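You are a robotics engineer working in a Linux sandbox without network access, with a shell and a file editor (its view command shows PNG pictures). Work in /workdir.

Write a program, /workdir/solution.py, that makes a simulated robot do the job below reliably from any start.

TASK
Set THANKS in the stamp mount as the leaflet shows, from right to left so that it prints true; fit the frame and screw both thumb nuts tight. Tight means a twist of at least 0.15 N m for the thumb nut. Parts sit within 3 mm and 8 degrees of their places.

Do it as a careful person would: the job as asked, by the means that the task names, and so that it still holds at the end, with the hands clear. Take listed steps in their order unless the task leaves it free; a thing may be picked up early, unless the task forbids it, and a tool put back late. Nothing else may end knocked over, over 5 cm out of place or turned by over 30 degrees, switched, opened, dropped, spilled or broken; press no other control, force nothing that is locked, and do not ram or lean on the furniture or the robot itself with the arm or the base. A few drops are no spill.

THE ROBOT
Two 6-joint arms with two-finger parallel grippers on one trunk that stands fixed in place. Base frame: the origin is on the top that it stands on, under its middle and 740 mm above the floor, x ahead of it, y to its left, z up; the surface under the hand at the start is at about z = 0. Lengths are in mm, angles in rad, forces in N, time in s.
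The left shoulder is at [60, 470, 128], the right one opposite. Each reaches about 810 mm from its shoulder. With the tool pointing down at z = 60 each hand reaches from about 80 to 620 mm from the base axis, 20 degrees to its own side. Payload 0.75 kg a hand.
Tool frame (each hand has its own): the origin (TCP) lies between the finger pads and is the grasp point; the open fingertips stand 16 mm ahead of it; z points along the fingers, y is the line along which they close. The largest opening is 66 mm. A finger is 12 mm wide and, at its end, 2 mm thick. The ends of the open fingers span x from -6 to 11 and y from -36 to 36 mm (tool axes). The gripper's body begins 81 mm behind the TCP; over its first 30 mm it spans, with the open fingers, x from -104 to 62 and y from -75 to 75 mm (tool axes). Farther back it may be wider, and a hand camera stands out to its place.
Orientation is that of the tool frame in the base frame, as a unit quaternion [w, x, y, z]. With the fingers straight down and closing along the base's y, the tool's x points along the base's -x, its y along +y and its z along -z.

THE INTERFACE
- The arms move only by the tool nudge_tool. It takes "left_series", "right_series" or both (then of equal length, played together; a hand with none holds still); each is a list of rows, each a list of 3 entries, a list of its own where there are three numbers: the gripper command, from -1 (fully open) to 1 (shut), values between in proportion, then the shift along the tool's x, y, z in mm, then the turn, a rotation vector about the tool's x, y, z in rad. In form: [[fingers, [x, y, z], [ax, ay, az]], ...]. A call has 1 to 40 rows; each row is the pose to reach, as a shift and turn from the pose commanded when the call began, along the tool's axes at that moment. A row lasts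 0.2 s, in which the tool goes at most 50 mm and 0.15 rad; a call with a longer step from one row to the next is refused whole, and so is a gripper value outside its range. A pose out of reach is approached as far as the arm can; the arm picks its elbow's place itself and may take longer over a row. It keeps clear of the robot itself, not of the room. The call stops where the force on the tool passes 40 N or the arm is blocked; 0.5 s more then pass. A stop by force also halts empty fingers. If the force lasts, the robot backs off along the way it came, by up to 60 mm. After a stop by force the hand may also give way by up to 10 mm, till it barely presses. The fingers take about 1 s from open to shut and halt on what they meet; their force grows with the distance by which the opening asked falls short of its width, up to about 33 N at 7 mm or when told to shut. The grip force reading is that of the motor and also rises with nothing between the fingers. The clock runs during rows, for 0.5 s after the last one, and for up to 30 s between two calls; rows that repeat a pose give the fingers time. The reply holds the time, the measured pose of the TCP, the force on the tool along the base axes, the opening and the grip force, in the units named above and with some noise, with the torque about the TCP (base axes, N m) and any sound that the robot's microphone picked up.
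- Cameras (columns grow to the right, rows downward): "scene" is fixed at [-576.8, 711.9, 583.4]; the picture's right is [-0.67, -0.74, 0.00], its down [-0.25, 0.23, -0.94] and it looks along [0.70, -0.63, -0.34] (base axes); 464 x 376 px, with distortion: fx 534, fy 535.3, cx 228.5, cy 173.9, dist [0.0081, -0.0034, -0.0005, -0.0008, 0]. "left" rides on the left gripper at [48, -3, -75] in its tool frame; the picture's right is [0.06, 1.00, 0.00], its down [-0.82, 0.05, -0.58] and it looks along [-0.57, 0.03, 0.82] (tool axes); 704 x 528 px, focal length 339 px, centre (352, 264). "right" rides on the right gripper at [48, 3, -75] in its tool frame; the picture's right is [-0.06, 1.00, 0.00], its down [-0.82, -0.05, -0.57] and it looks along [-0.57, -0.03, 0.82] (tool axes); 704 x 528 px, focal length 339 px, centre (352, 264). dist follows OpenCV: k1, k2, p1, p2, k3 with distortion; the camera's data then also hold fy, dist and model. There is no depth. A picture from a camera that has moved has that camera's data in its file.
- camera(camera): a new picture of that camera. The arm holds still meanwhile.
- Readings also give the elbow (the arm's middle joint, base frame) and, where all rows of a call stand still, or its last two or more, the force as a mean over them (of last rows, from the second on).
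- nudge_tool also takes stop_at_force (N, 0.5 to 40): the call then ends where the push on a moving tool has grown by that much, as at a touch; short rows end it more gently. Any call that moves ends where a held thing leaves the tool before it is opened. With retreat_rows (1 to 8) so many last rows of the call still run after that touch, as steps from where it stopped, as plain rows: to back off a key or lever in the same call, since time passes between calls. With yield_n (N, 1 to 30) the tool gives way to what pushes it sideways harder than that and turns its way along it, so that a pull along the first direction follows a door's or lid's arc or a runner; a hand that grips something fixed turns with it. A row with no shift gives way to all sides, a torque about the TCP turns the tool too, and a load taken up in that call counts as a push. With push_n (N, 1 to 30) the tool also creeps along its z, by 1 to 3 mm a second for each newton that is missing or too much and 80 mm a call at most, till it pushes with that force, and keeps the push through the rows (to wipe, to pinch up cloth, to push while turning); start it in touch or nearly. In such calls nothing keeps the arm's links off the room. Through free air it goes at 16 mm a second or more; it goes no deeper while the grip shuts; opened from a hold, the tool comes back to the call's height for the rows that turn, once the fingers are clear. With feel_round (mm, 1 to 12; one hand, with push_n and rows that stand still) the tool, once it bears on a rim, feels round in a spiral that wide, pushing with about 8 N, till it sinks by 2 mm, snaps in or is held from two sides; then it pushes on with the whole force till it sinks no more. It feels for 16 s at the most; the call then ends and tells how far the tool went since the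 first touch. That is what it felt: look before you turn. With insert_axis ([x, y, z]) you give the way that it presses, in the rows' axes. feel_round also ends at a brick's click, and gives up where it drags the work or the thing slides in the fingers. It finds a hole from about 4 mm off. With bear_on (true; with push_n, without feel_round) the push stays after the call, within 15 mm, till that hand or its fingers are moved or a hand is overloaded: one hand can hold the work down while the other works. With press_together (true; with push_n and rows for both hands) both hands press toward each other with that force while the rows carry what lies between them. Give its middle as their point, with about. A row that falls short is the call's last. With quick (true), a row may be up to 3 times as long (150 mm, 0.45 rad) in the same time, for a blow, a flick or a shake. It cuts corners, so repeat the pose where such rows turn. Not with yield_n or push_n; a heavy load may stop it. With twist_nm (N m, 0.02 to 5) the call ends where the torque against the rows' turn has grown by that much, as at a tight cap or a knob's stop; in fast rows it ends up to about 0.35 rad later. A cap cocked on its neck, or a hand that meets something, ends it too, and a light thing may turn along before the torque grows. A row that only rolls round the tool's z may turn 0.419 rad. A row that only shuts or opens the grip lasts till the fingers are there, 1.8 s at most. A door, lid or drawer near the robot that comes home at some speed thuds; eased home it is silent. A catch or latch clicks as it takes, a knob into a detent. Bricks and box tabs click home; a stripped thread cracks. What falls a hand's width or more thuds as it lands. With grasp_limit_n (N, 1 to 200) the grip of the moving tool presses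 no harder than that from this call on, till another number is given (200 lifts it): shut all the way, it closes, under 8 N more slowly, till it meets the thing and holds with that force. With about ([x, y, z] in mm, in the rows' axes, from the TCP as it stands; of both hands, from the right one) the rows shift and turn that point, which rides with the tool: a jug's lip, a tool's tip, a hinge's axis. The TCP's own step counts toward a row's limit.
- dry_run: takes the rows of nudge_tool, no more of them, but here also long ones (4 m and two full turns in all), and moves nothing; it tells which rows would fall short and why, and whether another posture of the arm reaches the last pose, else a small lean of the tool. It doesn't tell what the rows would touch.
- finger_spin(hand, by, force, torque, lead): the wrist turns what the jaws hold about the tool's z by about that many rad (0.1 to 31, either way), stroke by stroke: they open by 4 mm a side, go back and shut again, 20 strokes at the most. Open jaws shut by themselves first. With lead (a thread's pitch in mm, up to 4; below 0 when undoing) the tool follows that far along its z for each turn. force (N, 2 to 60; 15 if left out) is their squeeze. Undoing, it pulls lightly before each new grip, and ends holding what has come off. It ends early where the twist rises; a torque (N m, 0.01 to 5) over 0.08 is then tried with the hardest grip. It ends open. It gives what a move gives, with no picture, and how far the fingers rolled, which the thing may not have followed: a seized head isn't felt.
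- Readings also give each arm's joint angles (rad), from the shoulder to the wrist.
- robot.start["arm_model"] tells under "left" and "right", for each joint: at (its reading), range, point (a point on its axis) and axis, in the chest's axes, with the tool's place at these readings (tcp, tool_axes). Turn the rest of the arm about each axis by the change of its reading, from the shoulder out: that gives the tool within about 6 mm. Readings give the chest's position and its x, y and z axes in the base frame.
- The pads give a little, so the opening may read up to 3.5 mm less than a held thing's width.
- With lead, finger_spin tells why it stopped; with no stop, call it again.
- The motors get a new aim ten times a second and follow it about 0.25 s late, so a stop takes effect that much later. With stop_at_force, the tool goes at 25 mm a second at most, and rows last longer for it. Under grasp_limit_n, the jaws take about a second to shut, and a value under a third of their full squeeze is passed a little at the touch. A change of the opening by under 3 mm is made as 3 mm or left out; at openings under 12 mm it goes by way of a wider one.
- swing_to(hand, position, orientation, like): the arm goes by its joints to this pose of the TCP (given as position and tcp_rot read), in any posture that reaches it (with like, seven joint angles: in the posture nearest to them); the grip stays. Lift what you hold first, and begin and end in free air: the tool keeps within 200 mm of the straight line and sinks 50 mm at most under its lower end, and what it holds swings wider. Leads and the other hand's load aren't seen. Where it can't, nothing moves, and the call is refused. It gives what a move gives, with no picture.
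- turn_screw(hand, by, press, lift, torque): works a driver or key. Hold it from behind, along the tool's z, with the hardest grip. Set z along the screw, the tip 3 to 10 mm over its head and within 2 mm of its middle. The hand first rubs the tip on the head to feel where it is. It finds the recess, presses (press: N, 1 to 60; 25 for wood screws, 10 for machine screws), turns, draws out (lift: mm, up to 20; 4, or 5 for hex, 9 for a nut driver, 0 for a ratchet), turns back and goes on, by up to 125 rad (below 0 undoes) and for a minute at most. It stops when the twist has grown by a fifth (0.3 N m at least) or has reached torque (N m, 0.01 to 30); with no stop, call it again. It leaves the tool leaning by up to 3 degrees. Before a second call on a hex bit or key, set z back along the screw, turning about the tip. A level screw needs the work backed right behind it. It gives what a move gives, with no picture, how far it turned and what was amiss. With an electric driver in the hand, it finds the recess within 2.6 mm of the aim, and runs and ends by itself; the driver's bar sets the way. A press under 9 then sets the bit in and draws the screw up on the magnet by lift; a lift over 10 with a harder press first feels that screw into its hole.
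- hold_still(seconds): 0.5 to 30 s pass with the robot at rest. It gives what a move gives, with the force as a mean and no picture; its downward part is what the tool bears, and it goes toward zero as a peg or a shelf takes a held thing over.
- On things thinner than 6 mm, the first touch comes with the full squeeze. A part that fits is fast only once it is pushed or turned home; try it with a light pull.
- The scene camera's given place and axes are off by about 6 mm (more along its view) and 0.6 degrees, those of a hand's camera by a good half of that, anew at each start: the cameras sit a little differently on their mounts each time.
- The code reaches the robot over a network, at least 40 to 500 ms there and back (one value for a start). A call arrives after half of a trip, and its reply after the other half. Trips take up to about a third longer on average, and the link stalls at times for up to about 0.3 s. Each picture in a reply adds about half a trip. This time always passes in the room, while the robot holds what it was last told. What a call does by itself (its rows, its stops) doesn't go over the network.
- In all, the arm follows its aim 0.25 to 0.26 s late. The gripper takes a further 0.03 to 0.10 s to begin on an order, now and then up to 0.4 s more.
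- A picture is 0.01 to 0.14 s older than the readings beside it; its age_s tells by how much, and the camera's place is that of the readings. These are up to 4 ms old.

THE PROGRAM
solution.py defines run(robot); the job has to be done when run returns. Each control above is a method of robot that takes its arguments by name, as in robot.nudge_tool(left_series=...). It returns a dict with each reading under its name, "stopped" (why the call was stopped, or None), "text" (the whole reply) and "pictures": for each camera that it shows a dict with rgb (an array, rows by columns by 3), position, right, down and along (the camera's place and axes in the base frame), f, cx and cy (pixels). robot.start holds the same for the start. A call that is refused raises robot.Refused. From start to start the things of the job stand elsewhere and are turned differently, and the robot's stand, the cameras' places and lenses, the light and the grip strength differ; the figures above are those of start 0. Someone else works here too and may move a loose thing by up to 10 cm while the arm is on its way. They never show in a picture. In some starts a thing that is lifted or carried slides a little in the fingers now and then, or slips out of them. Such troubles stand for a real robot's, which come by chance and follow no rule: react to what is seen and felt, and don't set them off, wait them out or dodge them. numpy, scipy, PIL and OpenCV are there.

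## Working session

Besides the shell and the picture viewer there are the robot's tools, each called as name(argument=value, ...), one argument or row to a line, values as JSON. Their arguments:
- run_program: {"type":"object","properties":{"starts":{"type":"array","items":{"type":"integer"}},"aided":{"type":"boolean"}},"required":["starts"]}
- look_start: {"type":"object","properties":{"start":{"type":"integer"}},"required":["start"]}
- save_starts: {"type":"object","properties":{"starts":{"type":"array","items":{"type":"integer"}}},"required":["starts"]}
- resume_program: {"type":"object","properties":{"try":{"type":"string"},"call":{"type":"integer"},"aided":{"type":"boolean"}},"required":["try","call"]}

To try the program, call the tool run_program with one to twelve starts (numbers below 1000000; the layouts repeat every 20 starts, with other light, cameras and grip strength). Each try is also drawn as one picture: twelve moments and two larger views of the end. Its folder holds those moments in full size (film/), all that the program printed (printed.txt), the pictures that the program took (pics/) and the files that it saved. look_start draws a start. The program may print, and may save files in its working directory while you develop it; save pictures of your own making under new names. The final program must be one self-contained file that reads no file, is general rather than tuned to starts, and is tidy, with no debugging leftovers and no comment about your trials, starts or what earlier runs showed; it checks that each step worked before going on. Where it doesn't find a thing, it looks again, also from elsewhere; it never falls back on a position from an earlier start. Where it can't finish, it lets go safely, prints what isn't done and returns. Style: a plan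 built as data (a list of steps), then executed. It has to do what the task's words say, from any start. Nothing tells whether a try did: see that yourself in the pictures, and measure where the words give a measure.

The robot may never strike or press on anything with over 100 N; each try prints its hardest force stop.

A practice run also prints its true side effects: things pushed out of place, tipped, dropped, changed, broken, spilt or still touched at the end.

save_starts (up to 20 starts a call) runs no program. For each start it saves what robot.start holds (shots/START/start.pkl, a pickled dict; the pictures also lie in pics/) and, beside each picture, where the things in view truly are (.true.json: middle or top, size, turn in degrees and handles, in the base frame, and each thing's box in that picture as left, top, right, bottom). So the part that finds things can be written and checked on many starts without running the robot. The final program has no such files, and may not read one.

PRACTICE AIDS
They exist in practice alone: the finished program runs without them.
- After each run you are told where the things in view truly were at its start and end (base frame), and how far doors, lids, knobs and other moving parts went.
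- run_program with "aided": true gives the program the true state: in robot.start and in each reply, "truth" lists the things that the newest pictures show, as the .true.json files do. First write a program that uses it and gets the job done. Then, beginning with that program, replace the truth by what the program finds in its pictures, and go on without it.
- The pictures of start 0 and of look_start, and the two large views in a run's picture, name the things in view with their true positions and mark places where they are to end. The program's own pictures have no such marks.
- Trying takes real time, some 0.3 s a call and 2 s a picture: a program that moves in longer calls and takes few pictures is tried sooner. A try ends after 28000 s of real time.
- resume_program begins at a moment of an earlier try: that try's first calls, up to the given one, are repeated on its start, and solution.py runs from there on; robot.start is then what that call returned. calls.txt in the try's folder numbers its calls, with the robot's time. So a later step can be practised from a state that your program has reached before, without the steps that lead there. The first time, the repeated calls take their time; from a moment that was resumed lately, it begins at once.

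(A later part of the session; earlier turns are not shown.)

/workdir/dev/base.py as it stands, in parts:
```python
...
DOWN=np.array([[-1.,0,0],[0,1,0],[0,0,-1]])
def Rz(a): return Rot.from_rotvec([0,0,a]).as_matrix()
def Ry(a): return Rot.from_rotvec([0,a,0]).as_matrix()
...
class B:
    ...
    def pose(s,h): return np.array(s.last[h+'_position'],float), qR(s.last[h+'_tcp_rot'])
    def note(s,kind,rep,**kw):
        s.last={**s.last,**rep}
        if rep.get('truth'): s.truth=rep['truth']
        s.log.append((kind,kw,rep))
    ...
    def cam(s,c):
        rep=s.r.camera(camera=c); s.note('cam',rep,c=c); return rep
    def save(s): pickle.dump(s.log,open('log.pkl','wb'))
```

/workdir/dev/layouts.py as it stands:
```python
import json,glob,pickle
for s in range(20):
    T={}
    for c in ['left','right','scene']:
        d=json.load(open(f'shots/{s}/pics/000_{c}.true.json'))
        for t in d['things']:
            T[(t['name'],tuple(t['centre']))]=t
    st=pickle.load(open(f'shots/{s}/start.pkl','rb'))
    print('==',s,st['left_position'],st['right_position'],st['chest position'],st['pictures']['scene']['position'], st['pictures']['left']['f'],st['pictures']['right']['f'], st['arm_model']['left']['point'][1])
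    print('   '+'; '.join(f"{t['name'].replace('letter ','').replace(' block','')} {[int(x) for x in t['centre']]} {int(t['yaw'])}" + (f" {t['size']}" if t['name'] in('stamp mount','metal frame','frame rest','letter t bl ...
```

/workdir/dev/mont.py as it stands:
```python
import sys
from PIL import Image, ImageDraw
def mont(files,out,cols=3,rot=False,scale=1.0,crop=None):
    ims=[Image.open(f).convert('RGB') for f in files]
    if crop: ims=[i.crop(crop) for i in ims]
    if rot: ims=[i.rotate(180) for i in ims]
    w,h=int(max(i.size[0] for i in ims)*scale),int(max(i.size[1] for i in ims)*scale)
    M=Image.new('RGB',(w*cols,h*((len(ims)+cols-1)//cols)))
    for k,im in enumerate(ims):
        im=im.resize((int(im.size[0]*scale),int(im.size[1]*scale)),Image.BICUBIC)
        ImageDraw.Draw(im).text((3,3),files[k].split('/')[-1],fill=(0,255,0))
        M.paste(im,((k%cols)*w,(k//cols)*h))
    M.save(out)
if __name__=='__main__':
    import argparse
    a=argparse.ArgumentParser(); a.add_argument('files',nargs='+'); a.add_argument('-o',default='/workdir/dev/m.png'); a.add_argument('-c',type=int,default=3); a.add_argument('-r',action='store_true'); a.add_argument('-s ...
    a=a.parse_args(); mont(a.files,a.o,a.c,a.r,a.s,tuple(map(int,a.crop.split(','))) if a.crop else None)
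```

View /workdir/dev/m1.png

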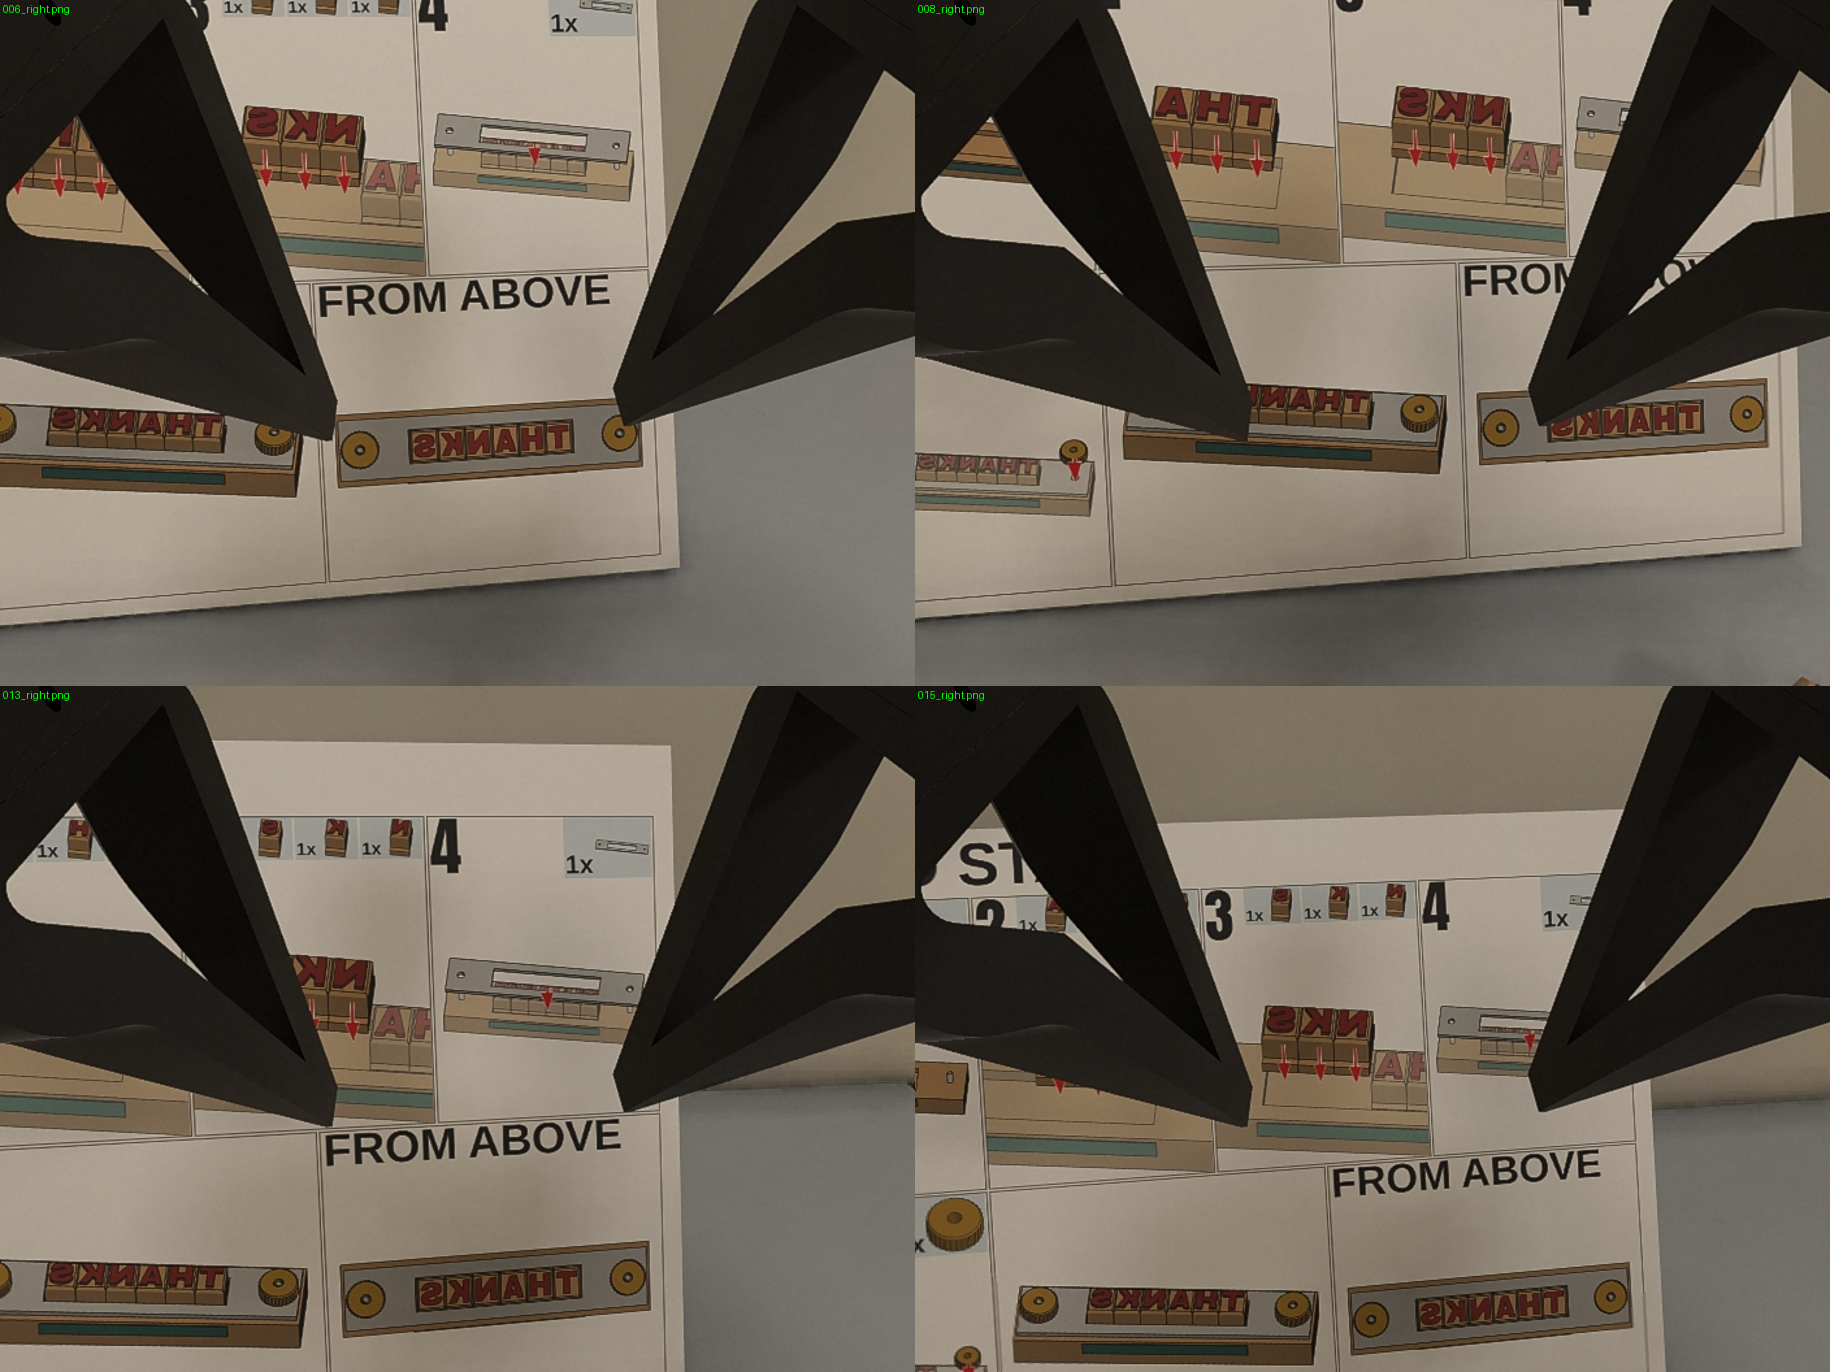

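View /workdir/dev/m2.png

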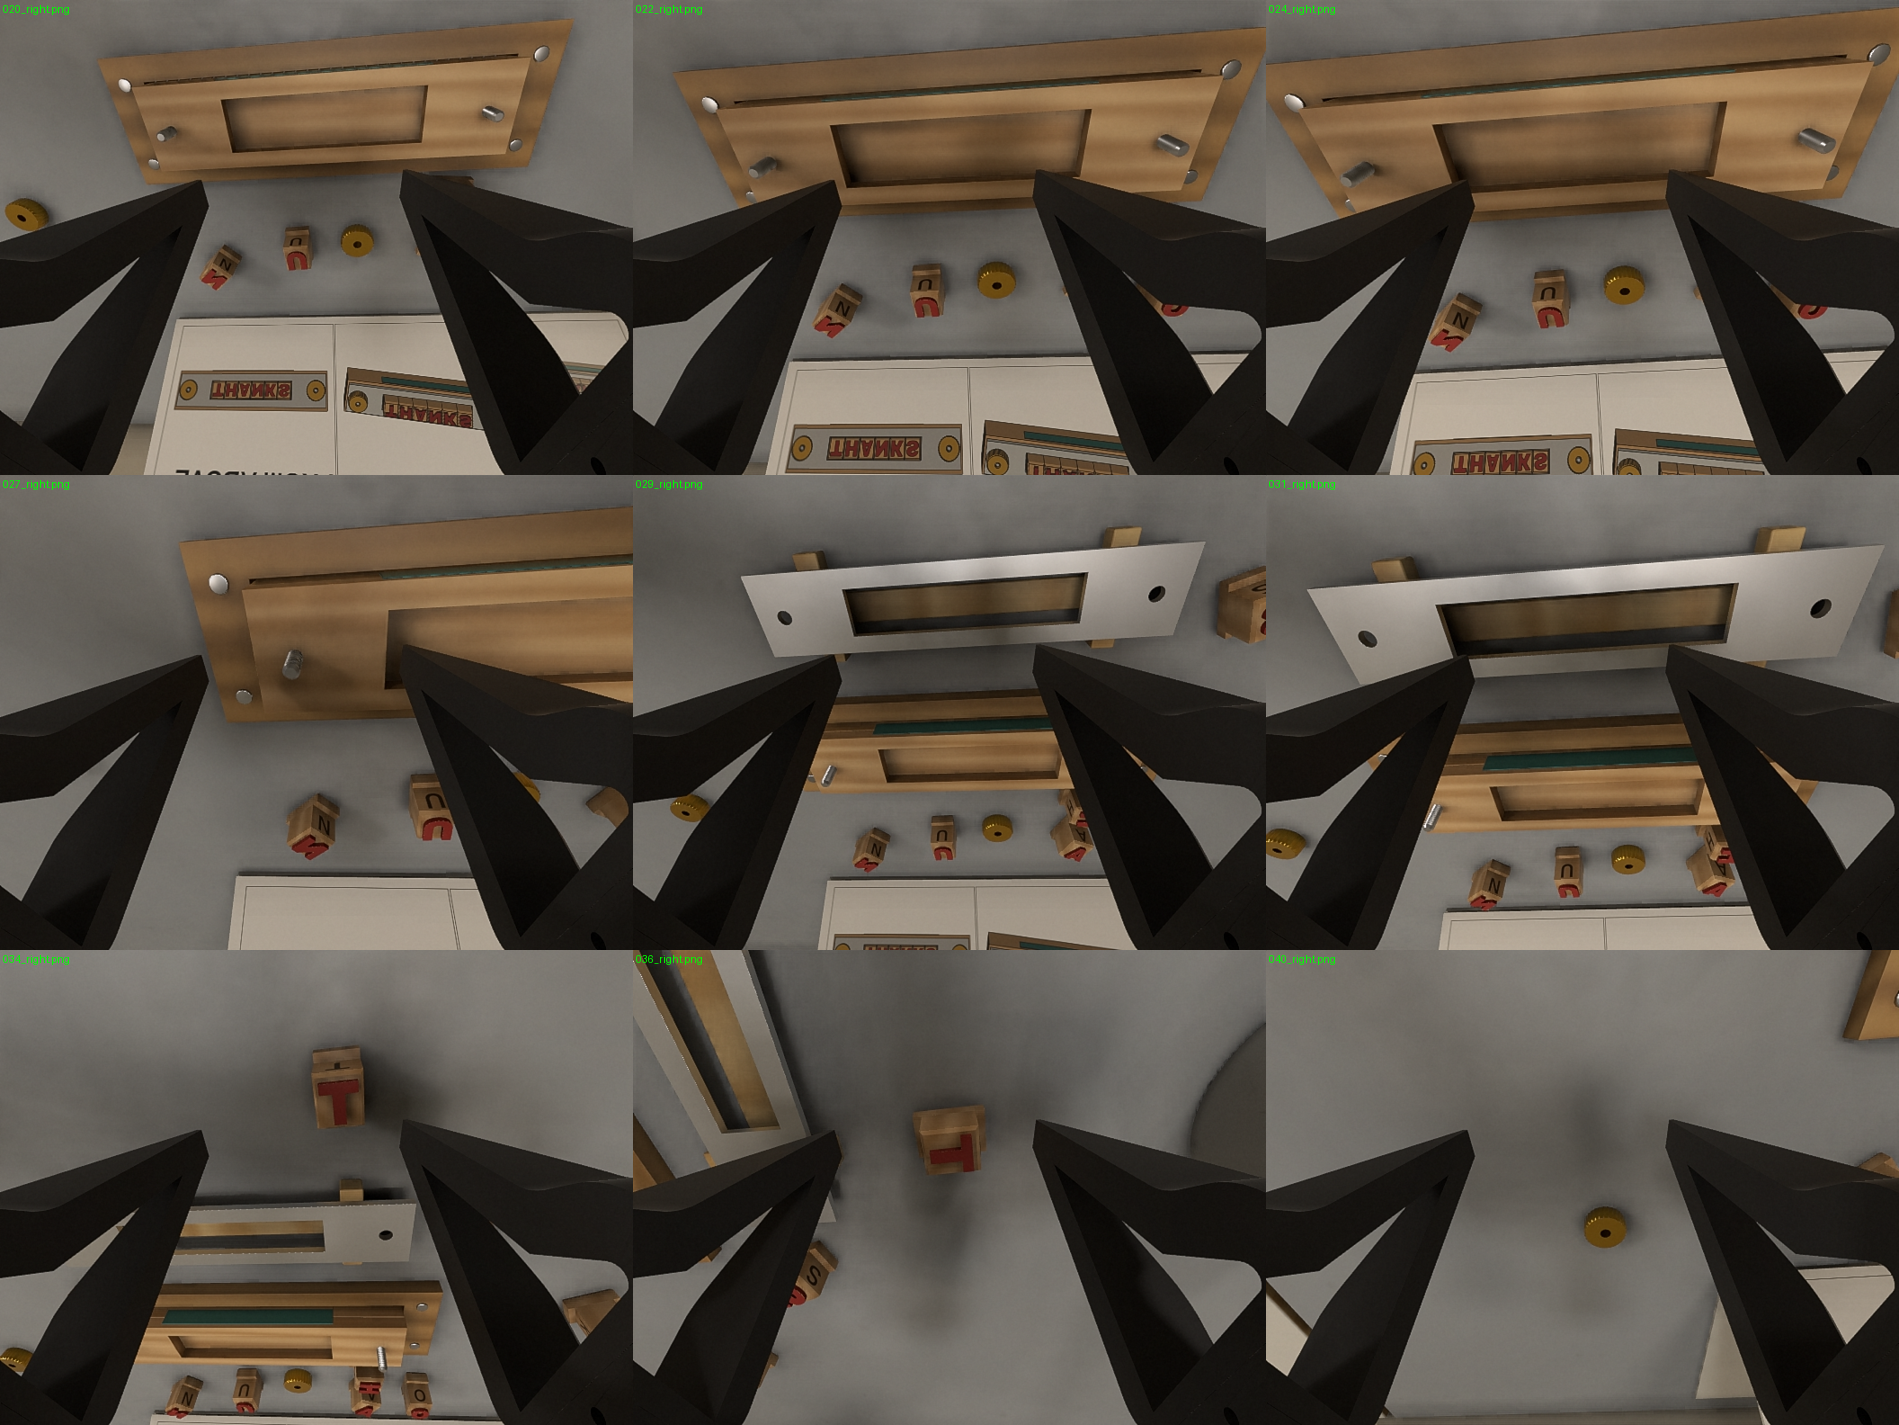

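```bash
cd /workdir
cat dev/base.py > solution.py; cat >> solution.py <<'E'
class C(B):
    def __init__(s,robot):
        super().__init__(robot); s.cmd={h:s.pose(h) for h in('left','right')}
    def to(s,h,p,R,g=None,step=30,hold=1,**kw):
        p0,R0=s.cmd[h]; p=np.array(p,float)
        if g is not None: s.g[h]=g
        d=R0.T@(p-p0); w=Rot.from_matrix(R0.T@R).as_rotvec()
        n=int(max(1,np.ceil(np.linalg.norm(d)/step),np.ceil(np.linalg.norm(w)/0.12)))
        rows=[[s.g[h],(d*k/n).tolist(),(w*k/n).tolist()] for k in range(1,n+1)]
        rows+=[rows[-1]]*hold
        rep=s.r.nudge_tool(**{h+'_series':rows},**kw); s.cmd[h]=(p,R); s.note('nudge',rep,h=h,cmd=(p,R))
        p1,R1=s.pose(h)
        print('to',h,np.round(p,1),'err',np.round(p1-p,1),np.round(np.degrees(Rot.from_matrix(R1@R.T).as_rotvec()),2),'F',rep[h+'_ft_force'],rep['stopped'],'w',rep[h+'_width'])
        return rep
def run(robot):
    b=C(robot); h='right'
    b.to('left',[250,330,250],DOWN)
    for p,R in [([335,-70,130],DOWN),([360,-70,100],DOWN),([360,-150,80],DOWN),([360,0,80],DOWN),([300,-70,80],Ry(-0.3)@DOWN),
                ([335,-70,110],DOWN),([335,-70,100],Rz(np.pi/2)@DOWN),([335,-130,80],Rz(np.pi/2)@DOWN),([335,-190,80],Rz(np.pi/2)@DOWN),([335,-20,80],Rz(np.pi/2)@DOWN),
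                ([335,-70,110],DOWN),([335,-70,100],Rz(-np.pi/2)@DOWN),([335,-130,80],Rz(-np.pi/2)@DOWN),([335,-20,80],Rz(-np.pi/2)@DOWN),([335,-70,100],Rz(-2.3)@DOWN),([300,-70,100],Rz(-0.8)@DOWN),
                ([260,-70,90],DOWN),([260,-150,60],DOWN),([260,0,60],DOWN),([237,-130,70],Rz(np.pi/2)@DOWN),([237,-190,60],Rz(np.pi/2)@DOWN),([200,-70,80],DOWN)]:
        b.to(h,p,R); b.cam(h)
    T=[t for t in b.truth if t['name']=='letter t block'][0]['centre']
    for a,off in [(0,-30),(0,0),(0.8,-30),(1.57,-30),(1.57,0),(2.3,-20),(0.8,0),(-0.8,-30),(-1.57,-20)]:
        b.to(h,np.array([T[0],T[1],58])+Rz(a)@[off,0,0],Rz(a)@DOWN); b.cam(h)
    b.to(h,[250,-70,120],DOWN)
    for g in (-0.5,0,0.3,0.6,1):
        b.to(h,[250,-70,120],DOWN,g=g,hold=4); b.cam(h)
    P=np.array([360,-70,90.])
    b.to(h,P,DOWN,g=-1,hold=4); b.cam(h)
    for ax in range(3):
        for k in [3,6,9,12,9,6,3,0,-3,-6,-9,-12,-9,-6,-3,0]:
            q=P.copy(); q[ax]+=k
            b.to(h,q,DOWN,hold=0)
            if k%6==0: b.cam(h)
    b.save()
E
```

```text
(no output)
```

run_program(
  starts=[0],
  aided=true,
)

```text
start 0: the program ran to its end; ended at 178 s after 148 calls; force stops 0; side effects: none; picture: runs/003_start0/film.png
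truly, at the start (base frame, mm): letter t block middle [159.0, -1.0, 14.0], turned 92.0 degrees; letter h block middle [392.0, 15.0, 14.0], turned 175.0 degrees; letter a block middle [437.0, 14.0, 14.0], turned 64.0 degrees; letter n block middle [452.0, -166.0, 14.0], turned 43.0 degrees; letter k block middle [319.0, 167.0, 14.0], turned 24.0 degrees; letter s block middle [248.0, 73.0, 14.0], turned -71.0 degrees; metal frame middle [237.0, -70.0, 14.0], turned -90.0 degrees; thumb nut middle [433.0, -49.0, 6.0], turned 167.0 degrees; thumb nut middle [398.0, -317.0, 6.0], turned -98.0 degrees; letter o block middle [439.0, 60.0, 14.0], turned -94.0 degrees; stamp mount middle [335.0, -70.0, 20.0], turned -90.0 degrees; letter u block middle [435.0, -96.0, 14.0], turned -87.0 degrees; frame rest middle [237.0, -70.0, 6.0], turned -90.0 degrees; leaflet middle [616.0, -20.0, 133.0], turned -89.0 degrees; wooden rod middle [238.0, 436.0, 20.0], turned 90.0 degrees; yellow ribbon spool middle [442.0, 436.0, 42.0], turned 0.0 degrees
truly, at the end (base frame, mm): letter t block middle [159.0, -1.0, 14.0], turned 92.0 degrees; letter h block middle [392.0, 15.0, 14.0], turned 175.0 degrees; letter a block middle [437.0, 14.0, 14.0], turned 64.0 degrees; letter n block middle [452.0, -166.0, 14.0], turned 43.0 degrees; letter k block middle [319.0, 167.0, 14.0], turned 24.0 degrees; letter s block middle [248.0, 73.0, 14.0], turned -71.0 degrees; metal frame middle [237.0, -70.0, 14.0], turned -90.0 degrees; thumb nut middle [433.0, -49.0, 6.0], turned 167.0 degrees; thumb nut middle [398.0, -317.0, 6.0], turned -98.0 degrees; stamp mount middle [335.0, -70.0, 20.0], turned -90.0 degrees; letter u block middle [435.0, -96.0, 14.0], turned -87.0 degrees; frame rest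 middle [237.0, -70.0, 6.0], turned -90.0 degrees; letter o block middle [439.0, 60.0, 14.0], turned -94.0 degrees; wooden rod middle [238.0, 436.0, 20.0], turned 90.0 degrees; leaflet middle [616.0, -20.0, 133.0], turned -89.0 degrees; rod rest middle [238.0, 433.0, 11.0], turned -90.0 degrees
t [360. -70.  90.] err [  0.7  19.5 -14.9] [-0.69  0.8  12.29] F [7.9, 11.0, 0.5] None w 66.0
to right [360. -73.  90.] err [  0.3  20.2 -18.8] [-1.03  1.15 12.29] F [9.2, 13.2, 1.6] None w 66.0
to right [360. -76.  90.] err [  1.8  19.9 -20.2] [-1.15  1.26 12.29] F [10.3, 14.3, 0.2] None w 66.0
to right [360. -79.  90.] err [  2.   19.9 -20.1] [-1.15  1.26 12.29] F [9.3, 13.2, 1.0] None w 66.0
to right [360. -82.  90.] err [  2.2  20.  -20.2] [-1.15  1.26 12.4 ] F [8.1, 13.6, 0.2] None w 66.0
to right [360. -79.  90.] err [  2.3  16.9 -19.9] [-1.15  1.26 12.29] F [0.9, 1.4, -3.7] None w 66.0
to right [360. -76.  90.] err [  3.3  16.5 -16.8] [-0.69  0.92 12.29] F [-3.8, -4.4, -5.0] None w 66.0
to right [360. -73.  90.] err [  2.2  16.1 -13.9] [-0.57  0.69 12.29] F [-3.7, -6.3, -3.6] None w 66.0
to right [360. -70.  90.] err [ 2.1 17.  -9.1] [-0.11  0.34 12.29] F [-6.5, -9.0, -2.0] None w 66.0
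to right [360. -70.  93.] err [  1.6  17.  -10.6] [-0.11  0.34 12.29] F [-6.2, -8.3, -3.4] None w 66.0
to right [360. -70.  96.] err [  2.   17.4 -10.7] [-0.11  0.34 12.29] F [-5.7, -8.7, -3.9] None w 66.0
to right [360. -70.  99.] err [  1.9  17.3 -11.5] [-0.23  0.57 12.29] F [-5.5, -7.8, -5.0] None w 66.0
to right [360. -70. 102.] err [  1.4  17.  -13.7] [-0.34  0.57 12.29] F [-5.0, -8.2, -3.1] None w 66.0
to right [360. -70.  99.] err [  1.5  17.3 -10.2] [-0.34  0.57 12.29] F [-5.0, -6.5, -2.1] None w 66.0
to right [360. -70.  96.] err [ 2.4 18.3 -7.3] [ 0.    0.34 12.29] F [5.3, 6.2, 3.5] None w 66.0
to right [360. -70.  93.] err [ 2.8 18.9 -4.9] [ 0.11  0.23 12.29] F [2.5, 2.8, 2.1] None w 66.0
to right [360. -70.  90.] err [ 2.8 19.5 -3.1] [ 0.34  0.   12.29] F [2.9, 4.3, 3.5] None w 66.0
to right [360. -70.  87.] err [ 3.2 20.2 -1.5] [ 0.46  0.   12.29] F [2.2, 4.0, 4.1] None w 66.0
to right [360. -70.  84.] err [ 2.6 19.6 -1.5] [ 0.46  0.   12.29] F [2.9, 2.8, 3.5] None w 66.0
to right [360. -70.  81.] err [ 3.2 20.4  0.1] [ 0.57 -0.23 12.29] F [2.4, 2.2, 4.0] None w 66.0
to right [360. -70.  78.] err [ 3.2 20.2  0.6] [ 0.57 -0.23 12.29] F [2.1, 1.3, 4.6] None w 66.0
to right [360. -70.  81.] err [ 3.  20.2 -2.9] [ 0.57 -0.23 12.29] F [-2.2, -3.1, 0.9] None w 66.0
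to right [360. -70.  84.] err [ 2.4 19.3 -5.7] [ 0.34  0.   12.29] F [-4.9, -7.4, -0.9] None w 66.0
to right [360. -70.  87.] err [ 1.2 18.2 -8.6] [ 0.    0.34 12.29] F [-5.7, -9.3, -3.2] None w 66.0
to right [360. -70.  90.] err [ 1.9 18.8 -8.4] [ 0.    0.34 12.29] F [-6.1, -10.0, -3.1] None w 66.0
```

```bash
cd /workdir; head -48 runs/003_start0/printed.txt; python3 -c "
import pickle
L=pickle.load(open('runs/003_start0/log.pkl','rb'))
n=0
for k,kw,r in L:
    if k=='nudge':
        ex=[l for l in r['text'].split('\n') if not l.startswith(('left_','right_','chest','time_s'))]
        if len(ex)>1: print(n,kw['cmd'][0],ex)
        n+=1
print([r['text'] for k,kw,r in L if k=='cam'][0])
"
```

```text
to left [250. 330. 250.] err [ 3.8 -1.8 -1.4] [-0.34  0.   -0.23] F [5.4, -5.4, 3.2] None w 66.0
to right [335. -70. 130.] err [-1.5 -4.3  3.6] [-0.46  0.   -0.23] F [-6.8, -10.3, -2.2] None w 66.0
to right [360. -70. 100.] err [-2.8 -2.8  1.8] [-0.34  0.   -0.11] F [-7.6, -9.4, -0.6] None w 66.0
to right [ 360. -150.   80.] err [-0.6  0.6 -8.9] [-1.15  0.8  -0.11] F [8.2, 10.1, -0.7] None w 66.0
to right [360.   0.  80.] err [ 2.1 -3.2  0.7] [-0.11 -0.23 -0.11] F [-10.6, -16.5, -3.3] None w 66.0
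to right [300. -70.  80.] err [ 1.6 -4.3 -9.2] [-1.62  0.51 -0.01] F [5.7, 11.5, -1.0] None w 66.0
to right [335. -70. 110.] err [-1.6 -0.5  3.2] [ 0.23 -0.57  0.  ] F [-7.8, -9.3, -2.7] None w 66.0
to right [335. -70. 100.] err [0.1 1.4 4.6] [ 0.08 -0.41 -0.32] F [1.0, 2.2, 3.6] None w 66.0
to right [ 335. -130.   80.] err [-0.2 -0.1 -9. ] [-1.13  0.81  0.16] F [7.0, 10.7, -0.7] None w 66.0
to right [ 335. -190.   80.] err [-0.4 -0.2 -6.1] [-0.97  0.81  0.08] F [8.6, 8.7, -0.9] None w 66.0
to right [335. -20.  80.] err [ 2.4 -0.8  3.3] [ 0.08 -0.08  0.16] F [-7.3, -14.2, -1.8] None w 66.0
to right [335. -70. 110.] err [  0.2   2.1 -11.6] [-1.26  0.69  0.46] F [7.0, 10.3, -0.4] None w 66.0
to right [335. -70. 100.] err [ 0.2  0.4 -9. ] [-0.97  0.32  0.08] F [2.6, 3.9, -2.0] None w 66.0
to right [ 335. -130.   80.] err [ 0.2  0.4 -9.2] [-1.22  0.73  0.16] F [7.1, 9.5, -1.2] None w 66.0
to right [335. -20.  80.] err [ 2.1 -1.8  2.6] [ 0.08 -0.24 -0.  ] F [-6.8, -13.2, -2.0] None w 66.0
to right [335. -70. 100.] err [  2.3  14.7 -19.2] [-1.13  1.13 12.7 ] F [9.0, 13.7, -0.4] None w 66.0
to right [300. -70. 100.] err [  3.8   6.4 -18.1] [-1.36  1.2  12.12] F [6.7, 12.0, 0.0] None w 66.0
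to right [260. -70.  90.] err [  5.   -3.8 -16.2] [-1.26  0.92 11.93] F [6.1, 9.8, -0.3] None w 66.0
to right [ 260. -150.   60.] err [ 19.9   0.5 -11.8] [-0.92  0.8  12.29] F [4.3, 10.1, -1.7] None w 66.0
to right [260.   0.  60.] err [-13.5  -5.   -3.6] [ 0.11 -0.11 12.17] F [-4.7, -12.0, -1.2] None w 66.0
to right [ 237. -130.   70.] err [ 16.   -6.5 -12.4] [-1.06  0.57 12.5 ] F [4.9, 9.2, -1.4] None w 66.0
to right [ 237. -190.   60.] err [ 29.1  -2.4 -12.3] [-0.89  0.57 12.59] F [5.6, 8.5, -1.6] None w 66.0
to right [200. -70.  80.] err [  6.4 -17.4  -4.7] [ 0.34 -0.23 12.4 ] F [-3.0, -9.9, -1.6] None w 66.0
to right [129.  -1.  58.] err [ -5.  -34.5  -0.9] [ 0.   -0.11 12.29] F [-0.8, -10.1, 0.0] None w 66.0
to right [159.  -1.  58.] err [ -8.  -28.3  -0.5] [ 0.34 -0.11 12.4 ] F [-3.3, -9.7, -0.7] None w 66.0
to right [138.1 -22.5  58. ] err [ -0.4 -31.4 -13.7] [-1.39  0.04 12.16] F [2.7, 11.9, -1.0] None w 66.0
to right [159. -31.  58.] err [ -3.9 -27.5 -13.7] [-1.3   0.   12.39] F [-0.9, -1.4, -5.0] None w 66.0
to right [159.  -1.  58.] err [ -6.4 -27.9  -4.2] [ 0.16 -0.49 12.39] F [-3.0, -11.0, -0.9] None w 66.0
to right [172.3 -15.9  58. ] err [ -5.3 -20.7  -8.7] [-0.3  -0.12 12.47] F [0.9, 3.9, -0.6] None w 66.0
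to right [159.  -1.  58.] err [ -6.2 -27.6  -4.1] [ 0.18 -0.42 12.47] F [-0.3, -5.6, 1.0] None w 66.0
to right [138.1  20.5  58. ] err [-11.7 -32.   -4. ] [-0.12 -0.57 12.73] F [-0.9, -7.9, 1.4] None w 66.0
to right [159.  19.  58.] err [-13.5 -26.6  -4.1] [ 0.16 -0.32 12.94] F [-3.5, -11.2, -0.4] None w 66.0
to right [250. -70. 120.] err [  2.8  -4.6 -17.9] [-1.38  0.8  12.63] F [-0.7, -0.9, -5.1] None w 66.0
to right [250. -70. 120.] err [  3.1  -4.4 -16.9] [-1.15  0.92 12.63] F [-0.3, 1.0, -5.2] None w 50.0
to right [250. -70. 120.] err [  3.7  -4.2 -15.7] [-1.15  0.69 12.74] F [-1.2, 0.1, -5.0] None w 33.0
to right [250. -70. 120.] err [  4.   -4.1 -15.1] [-1.15  0.46 12.74] F [2.5, 4.5, -2.0] None w 23.0
to right [250. -70. 120.] err [  3.3  -3.6 -14. ] [-1.03  0.69 12.63] F [-0.3, -1.4, -5.5] None w 13.0
to right [250. -70. 120.] err [  3.4  -3.7 -13.4] [-1.03  0.69 12.63] F [-0.2, -0.4, -3.6] None w 0.0
to right [360. -70.  90.] err [-0.9 20.6 -6. ] [ 0.34 -0.23 12.4 ] F [-8.3, -11.2, -2.9] None w 66.0
to right [363. -70.  90.] err [-0.4 21.6 -5.1] [ 0.34 -0.34 12.29] F [-8.8, -11.6, -3.1] None w 66.0
to right [366. -70.  90.] err [-0.5 21.9 -4. ] [ 0.34 -0.23 12.29] F [-9.3, -11.1, -3.3] None w 66.0
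to right [369. -70.  90.] err [-0.8 22.4 -4.3] [ 0.34 -0.23 12.29] F [-8.9, -11.9, -1.9] None w 66.0
to right [372. -70.  90.] err [-1.3 22.5 -3.9] [ 0.34 -0.23 12.4 ] F [-10.2, -12.3, -2.7] None w 66.0
to right [369. -70.  90.] err [ 0.9 21.5 -5.9] [ 0.   0.  12.4] F [4.4, 5.1, 3.2] None w 66.0
to right [366. -70.  90.] err [ 2.4 20.3 -9.6] [-0.34  0.23 12.29] F [6.0, 7.6, 1.9] None w 66.0
to right [363. -70.  90.] err [  2.8  19.3 -14.1] [-0.69  0.57 12.29] F [8.1, 10.2, 1.8] None w 66.0
to right [360. -70.  90.] err [  2.8  17.8 -18.8] [-1.03  0.92 12.29] F [9.7, 12.7, -0.1] None w 66.0
to right [357. -70.  90.] err [  2.3  16.5 -20.7] [-1.26  1.26 12.29] F [10.6, 12.3, -0.4] None w 66.0
15 [335. -70. 100.] ['right hand out of reach, approached as far as the arm can: row 6 (row 6: joint 6 at its end (1 is at the shoulder); short by 8.0 mm and 0.105 rad)', "right joints allow a turn about the tool's z of: [0.0, -6.109]"]
taken
```

```bash
cd /workdir; P=runs/003_start0/pics; ls $P/*right.png | wc -l; F=($(ls $P/*right.png)); python3 dev/mont.py -c 4 ${F[@]:1:16} -o dev/m1.png -s 0.66;  python3 dev/mont.py -c 3 ${F[@]:23:9} -o dev/m2.png -s 2 --crop 220,20,520,320
```

```text
62
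```

View /workdir/dev/m1.png

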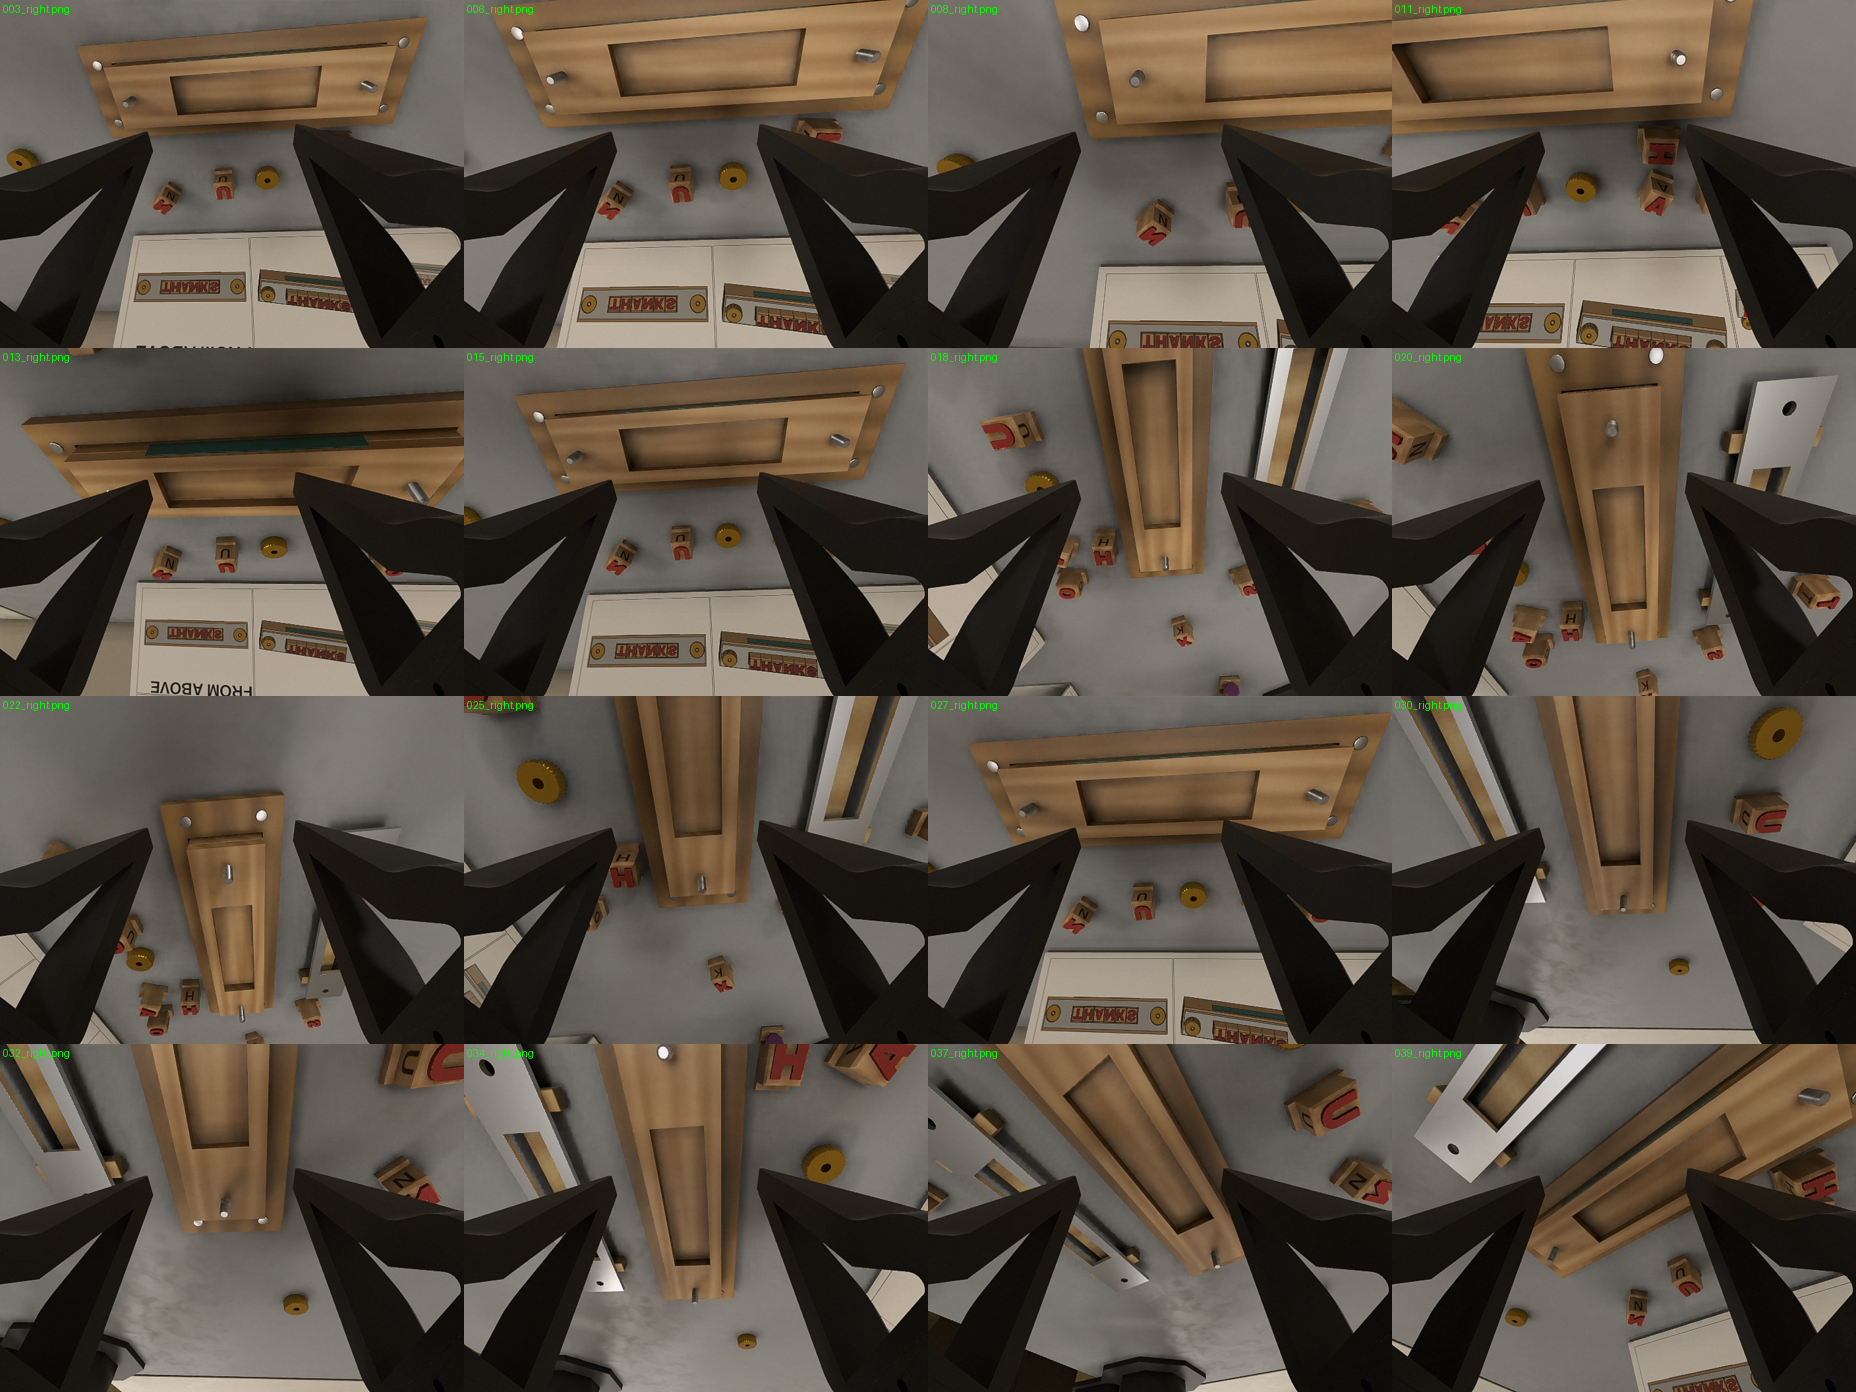

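View /workdir/dev/m2.png

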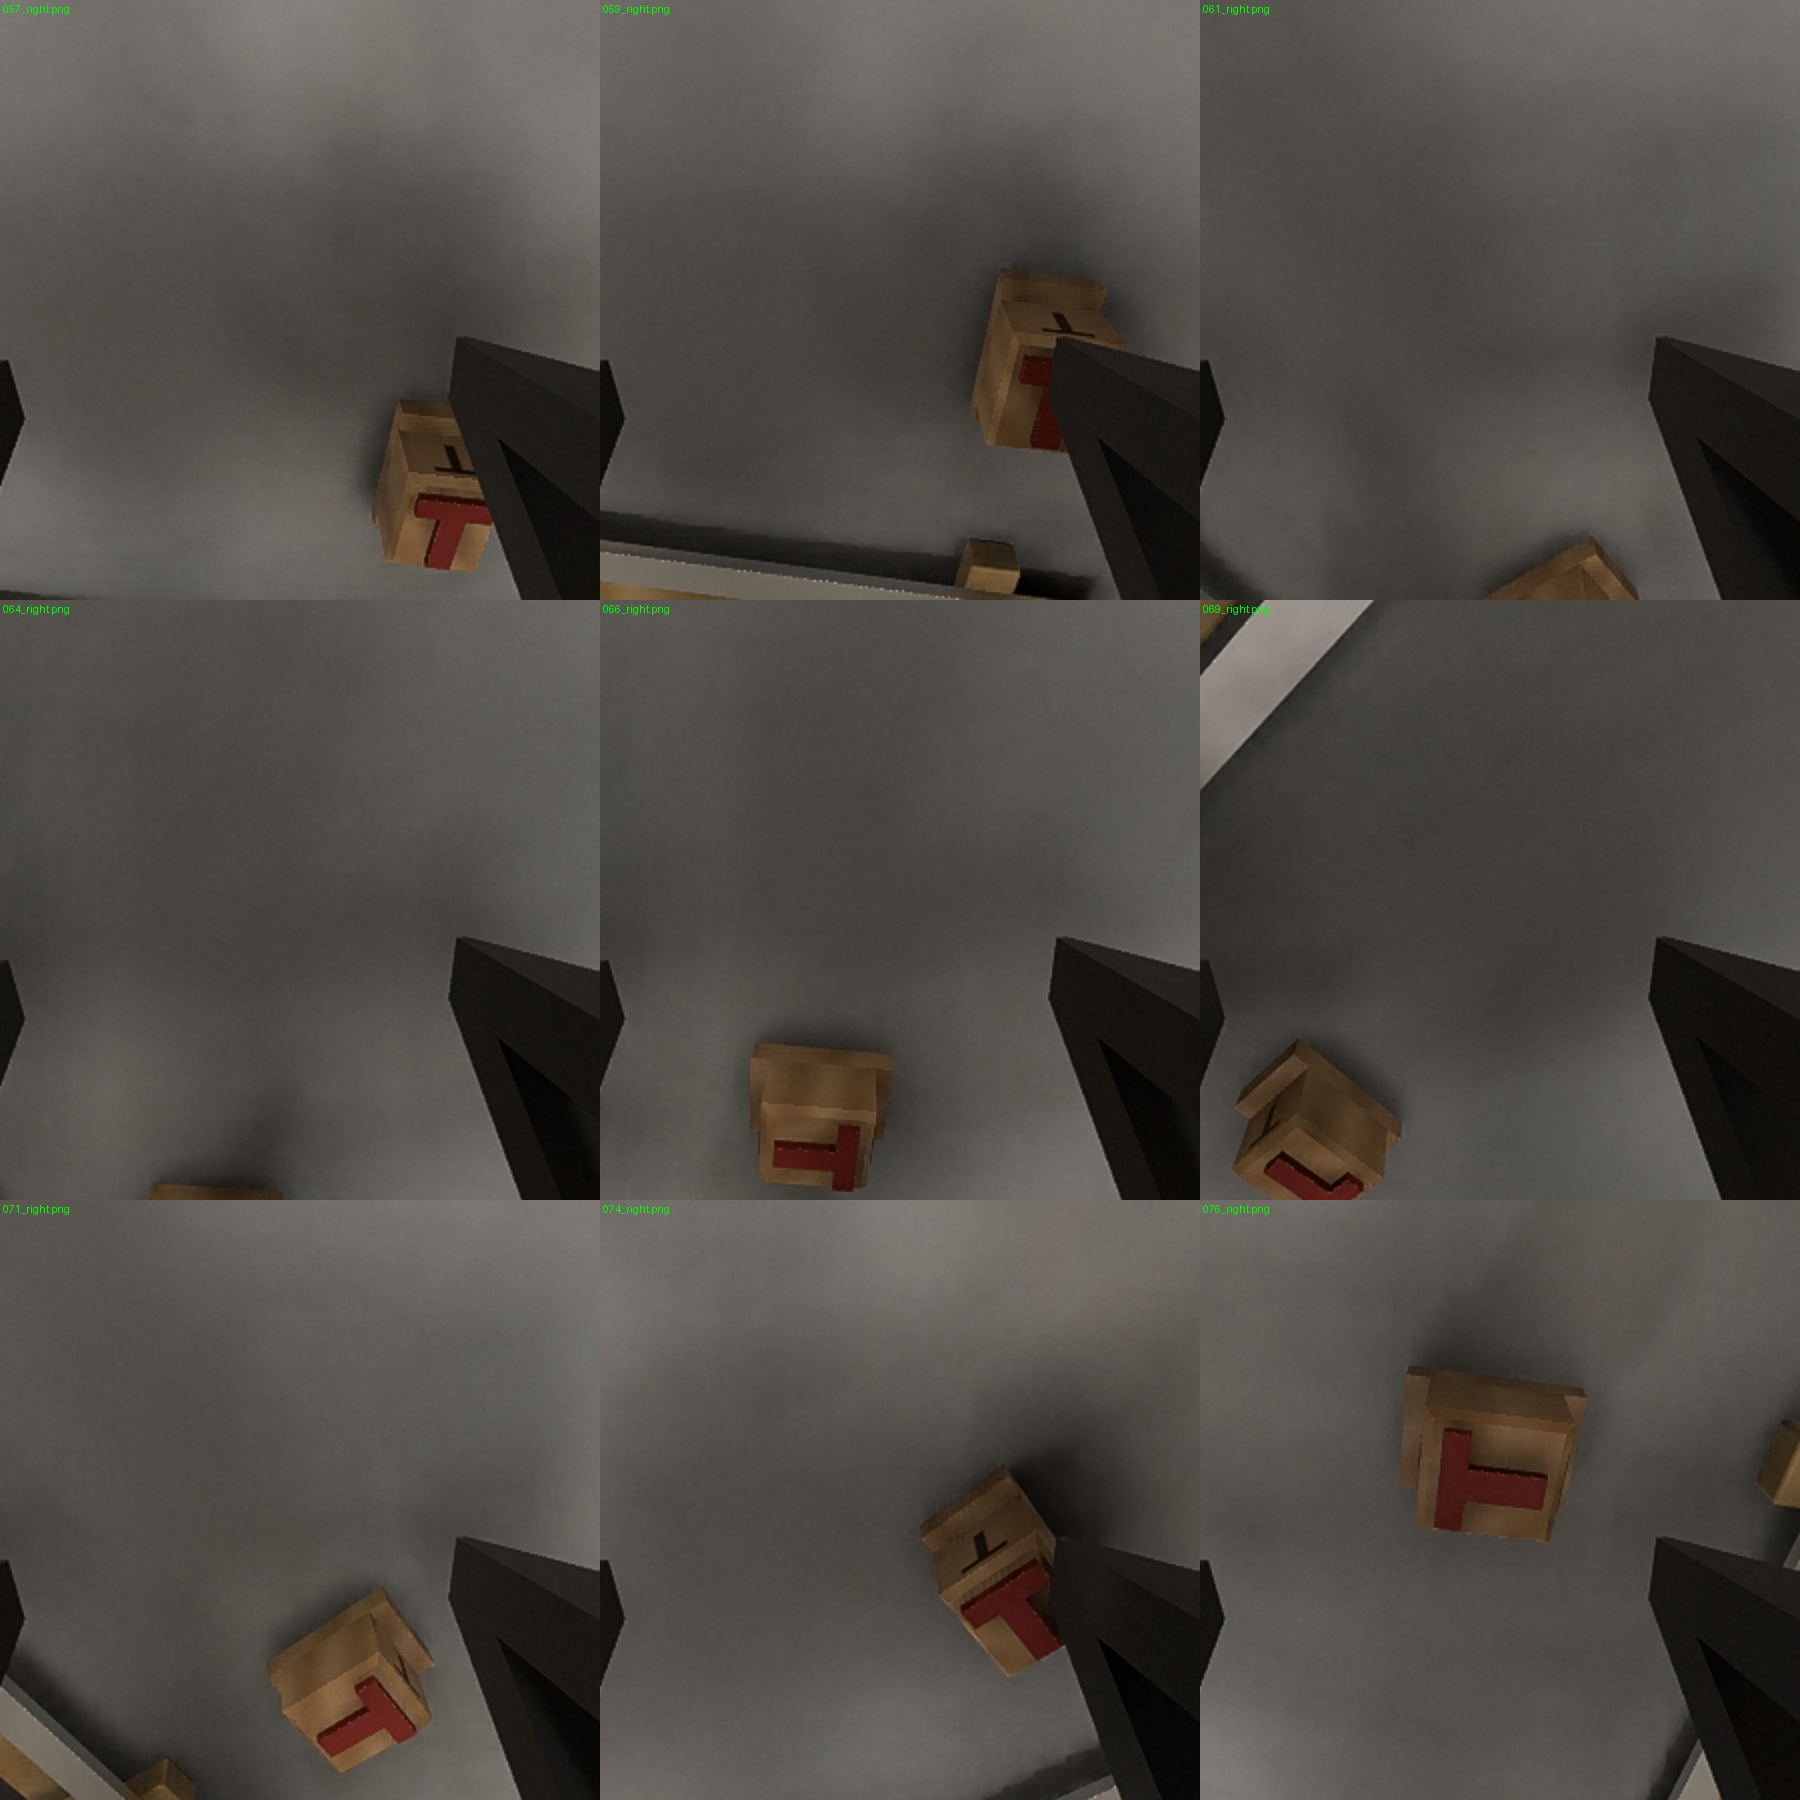

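```bash
cd /workdir; P=runs/003_start0/pics; python3 - <<'E'
from PIL import Image
P='runs/003_start0/pics/'
a=Image.open(P+'013_right.png').crop((0,40,704,280)).resize((1760,600),Image.BICUBIC)
b=Image.open(P+'027_right.png').crop((0,0,704,240)).resize((1760,600),Image.BICUBIC)
c=Image.open(P+'022_right.png').crop((200,120,500,320)).resize((880,587),Image.BICUBIC)
d=Image.open(P+'020_right.png').crop((200,0,500,200)).resize((880,587),Image.BICUBIC)
M=Image.new('RGB',(1760,1790)); M.paste(a,(0,0)); M.paste(b,(0,600)); M.paste(c,(0,1200)); M.paste(d,(880,1200)); M=M.point(lambda v:min(255,int(255*(v/255)**0.75))); M.save('dev/m1.png')
E
```

```text
(no output)
```

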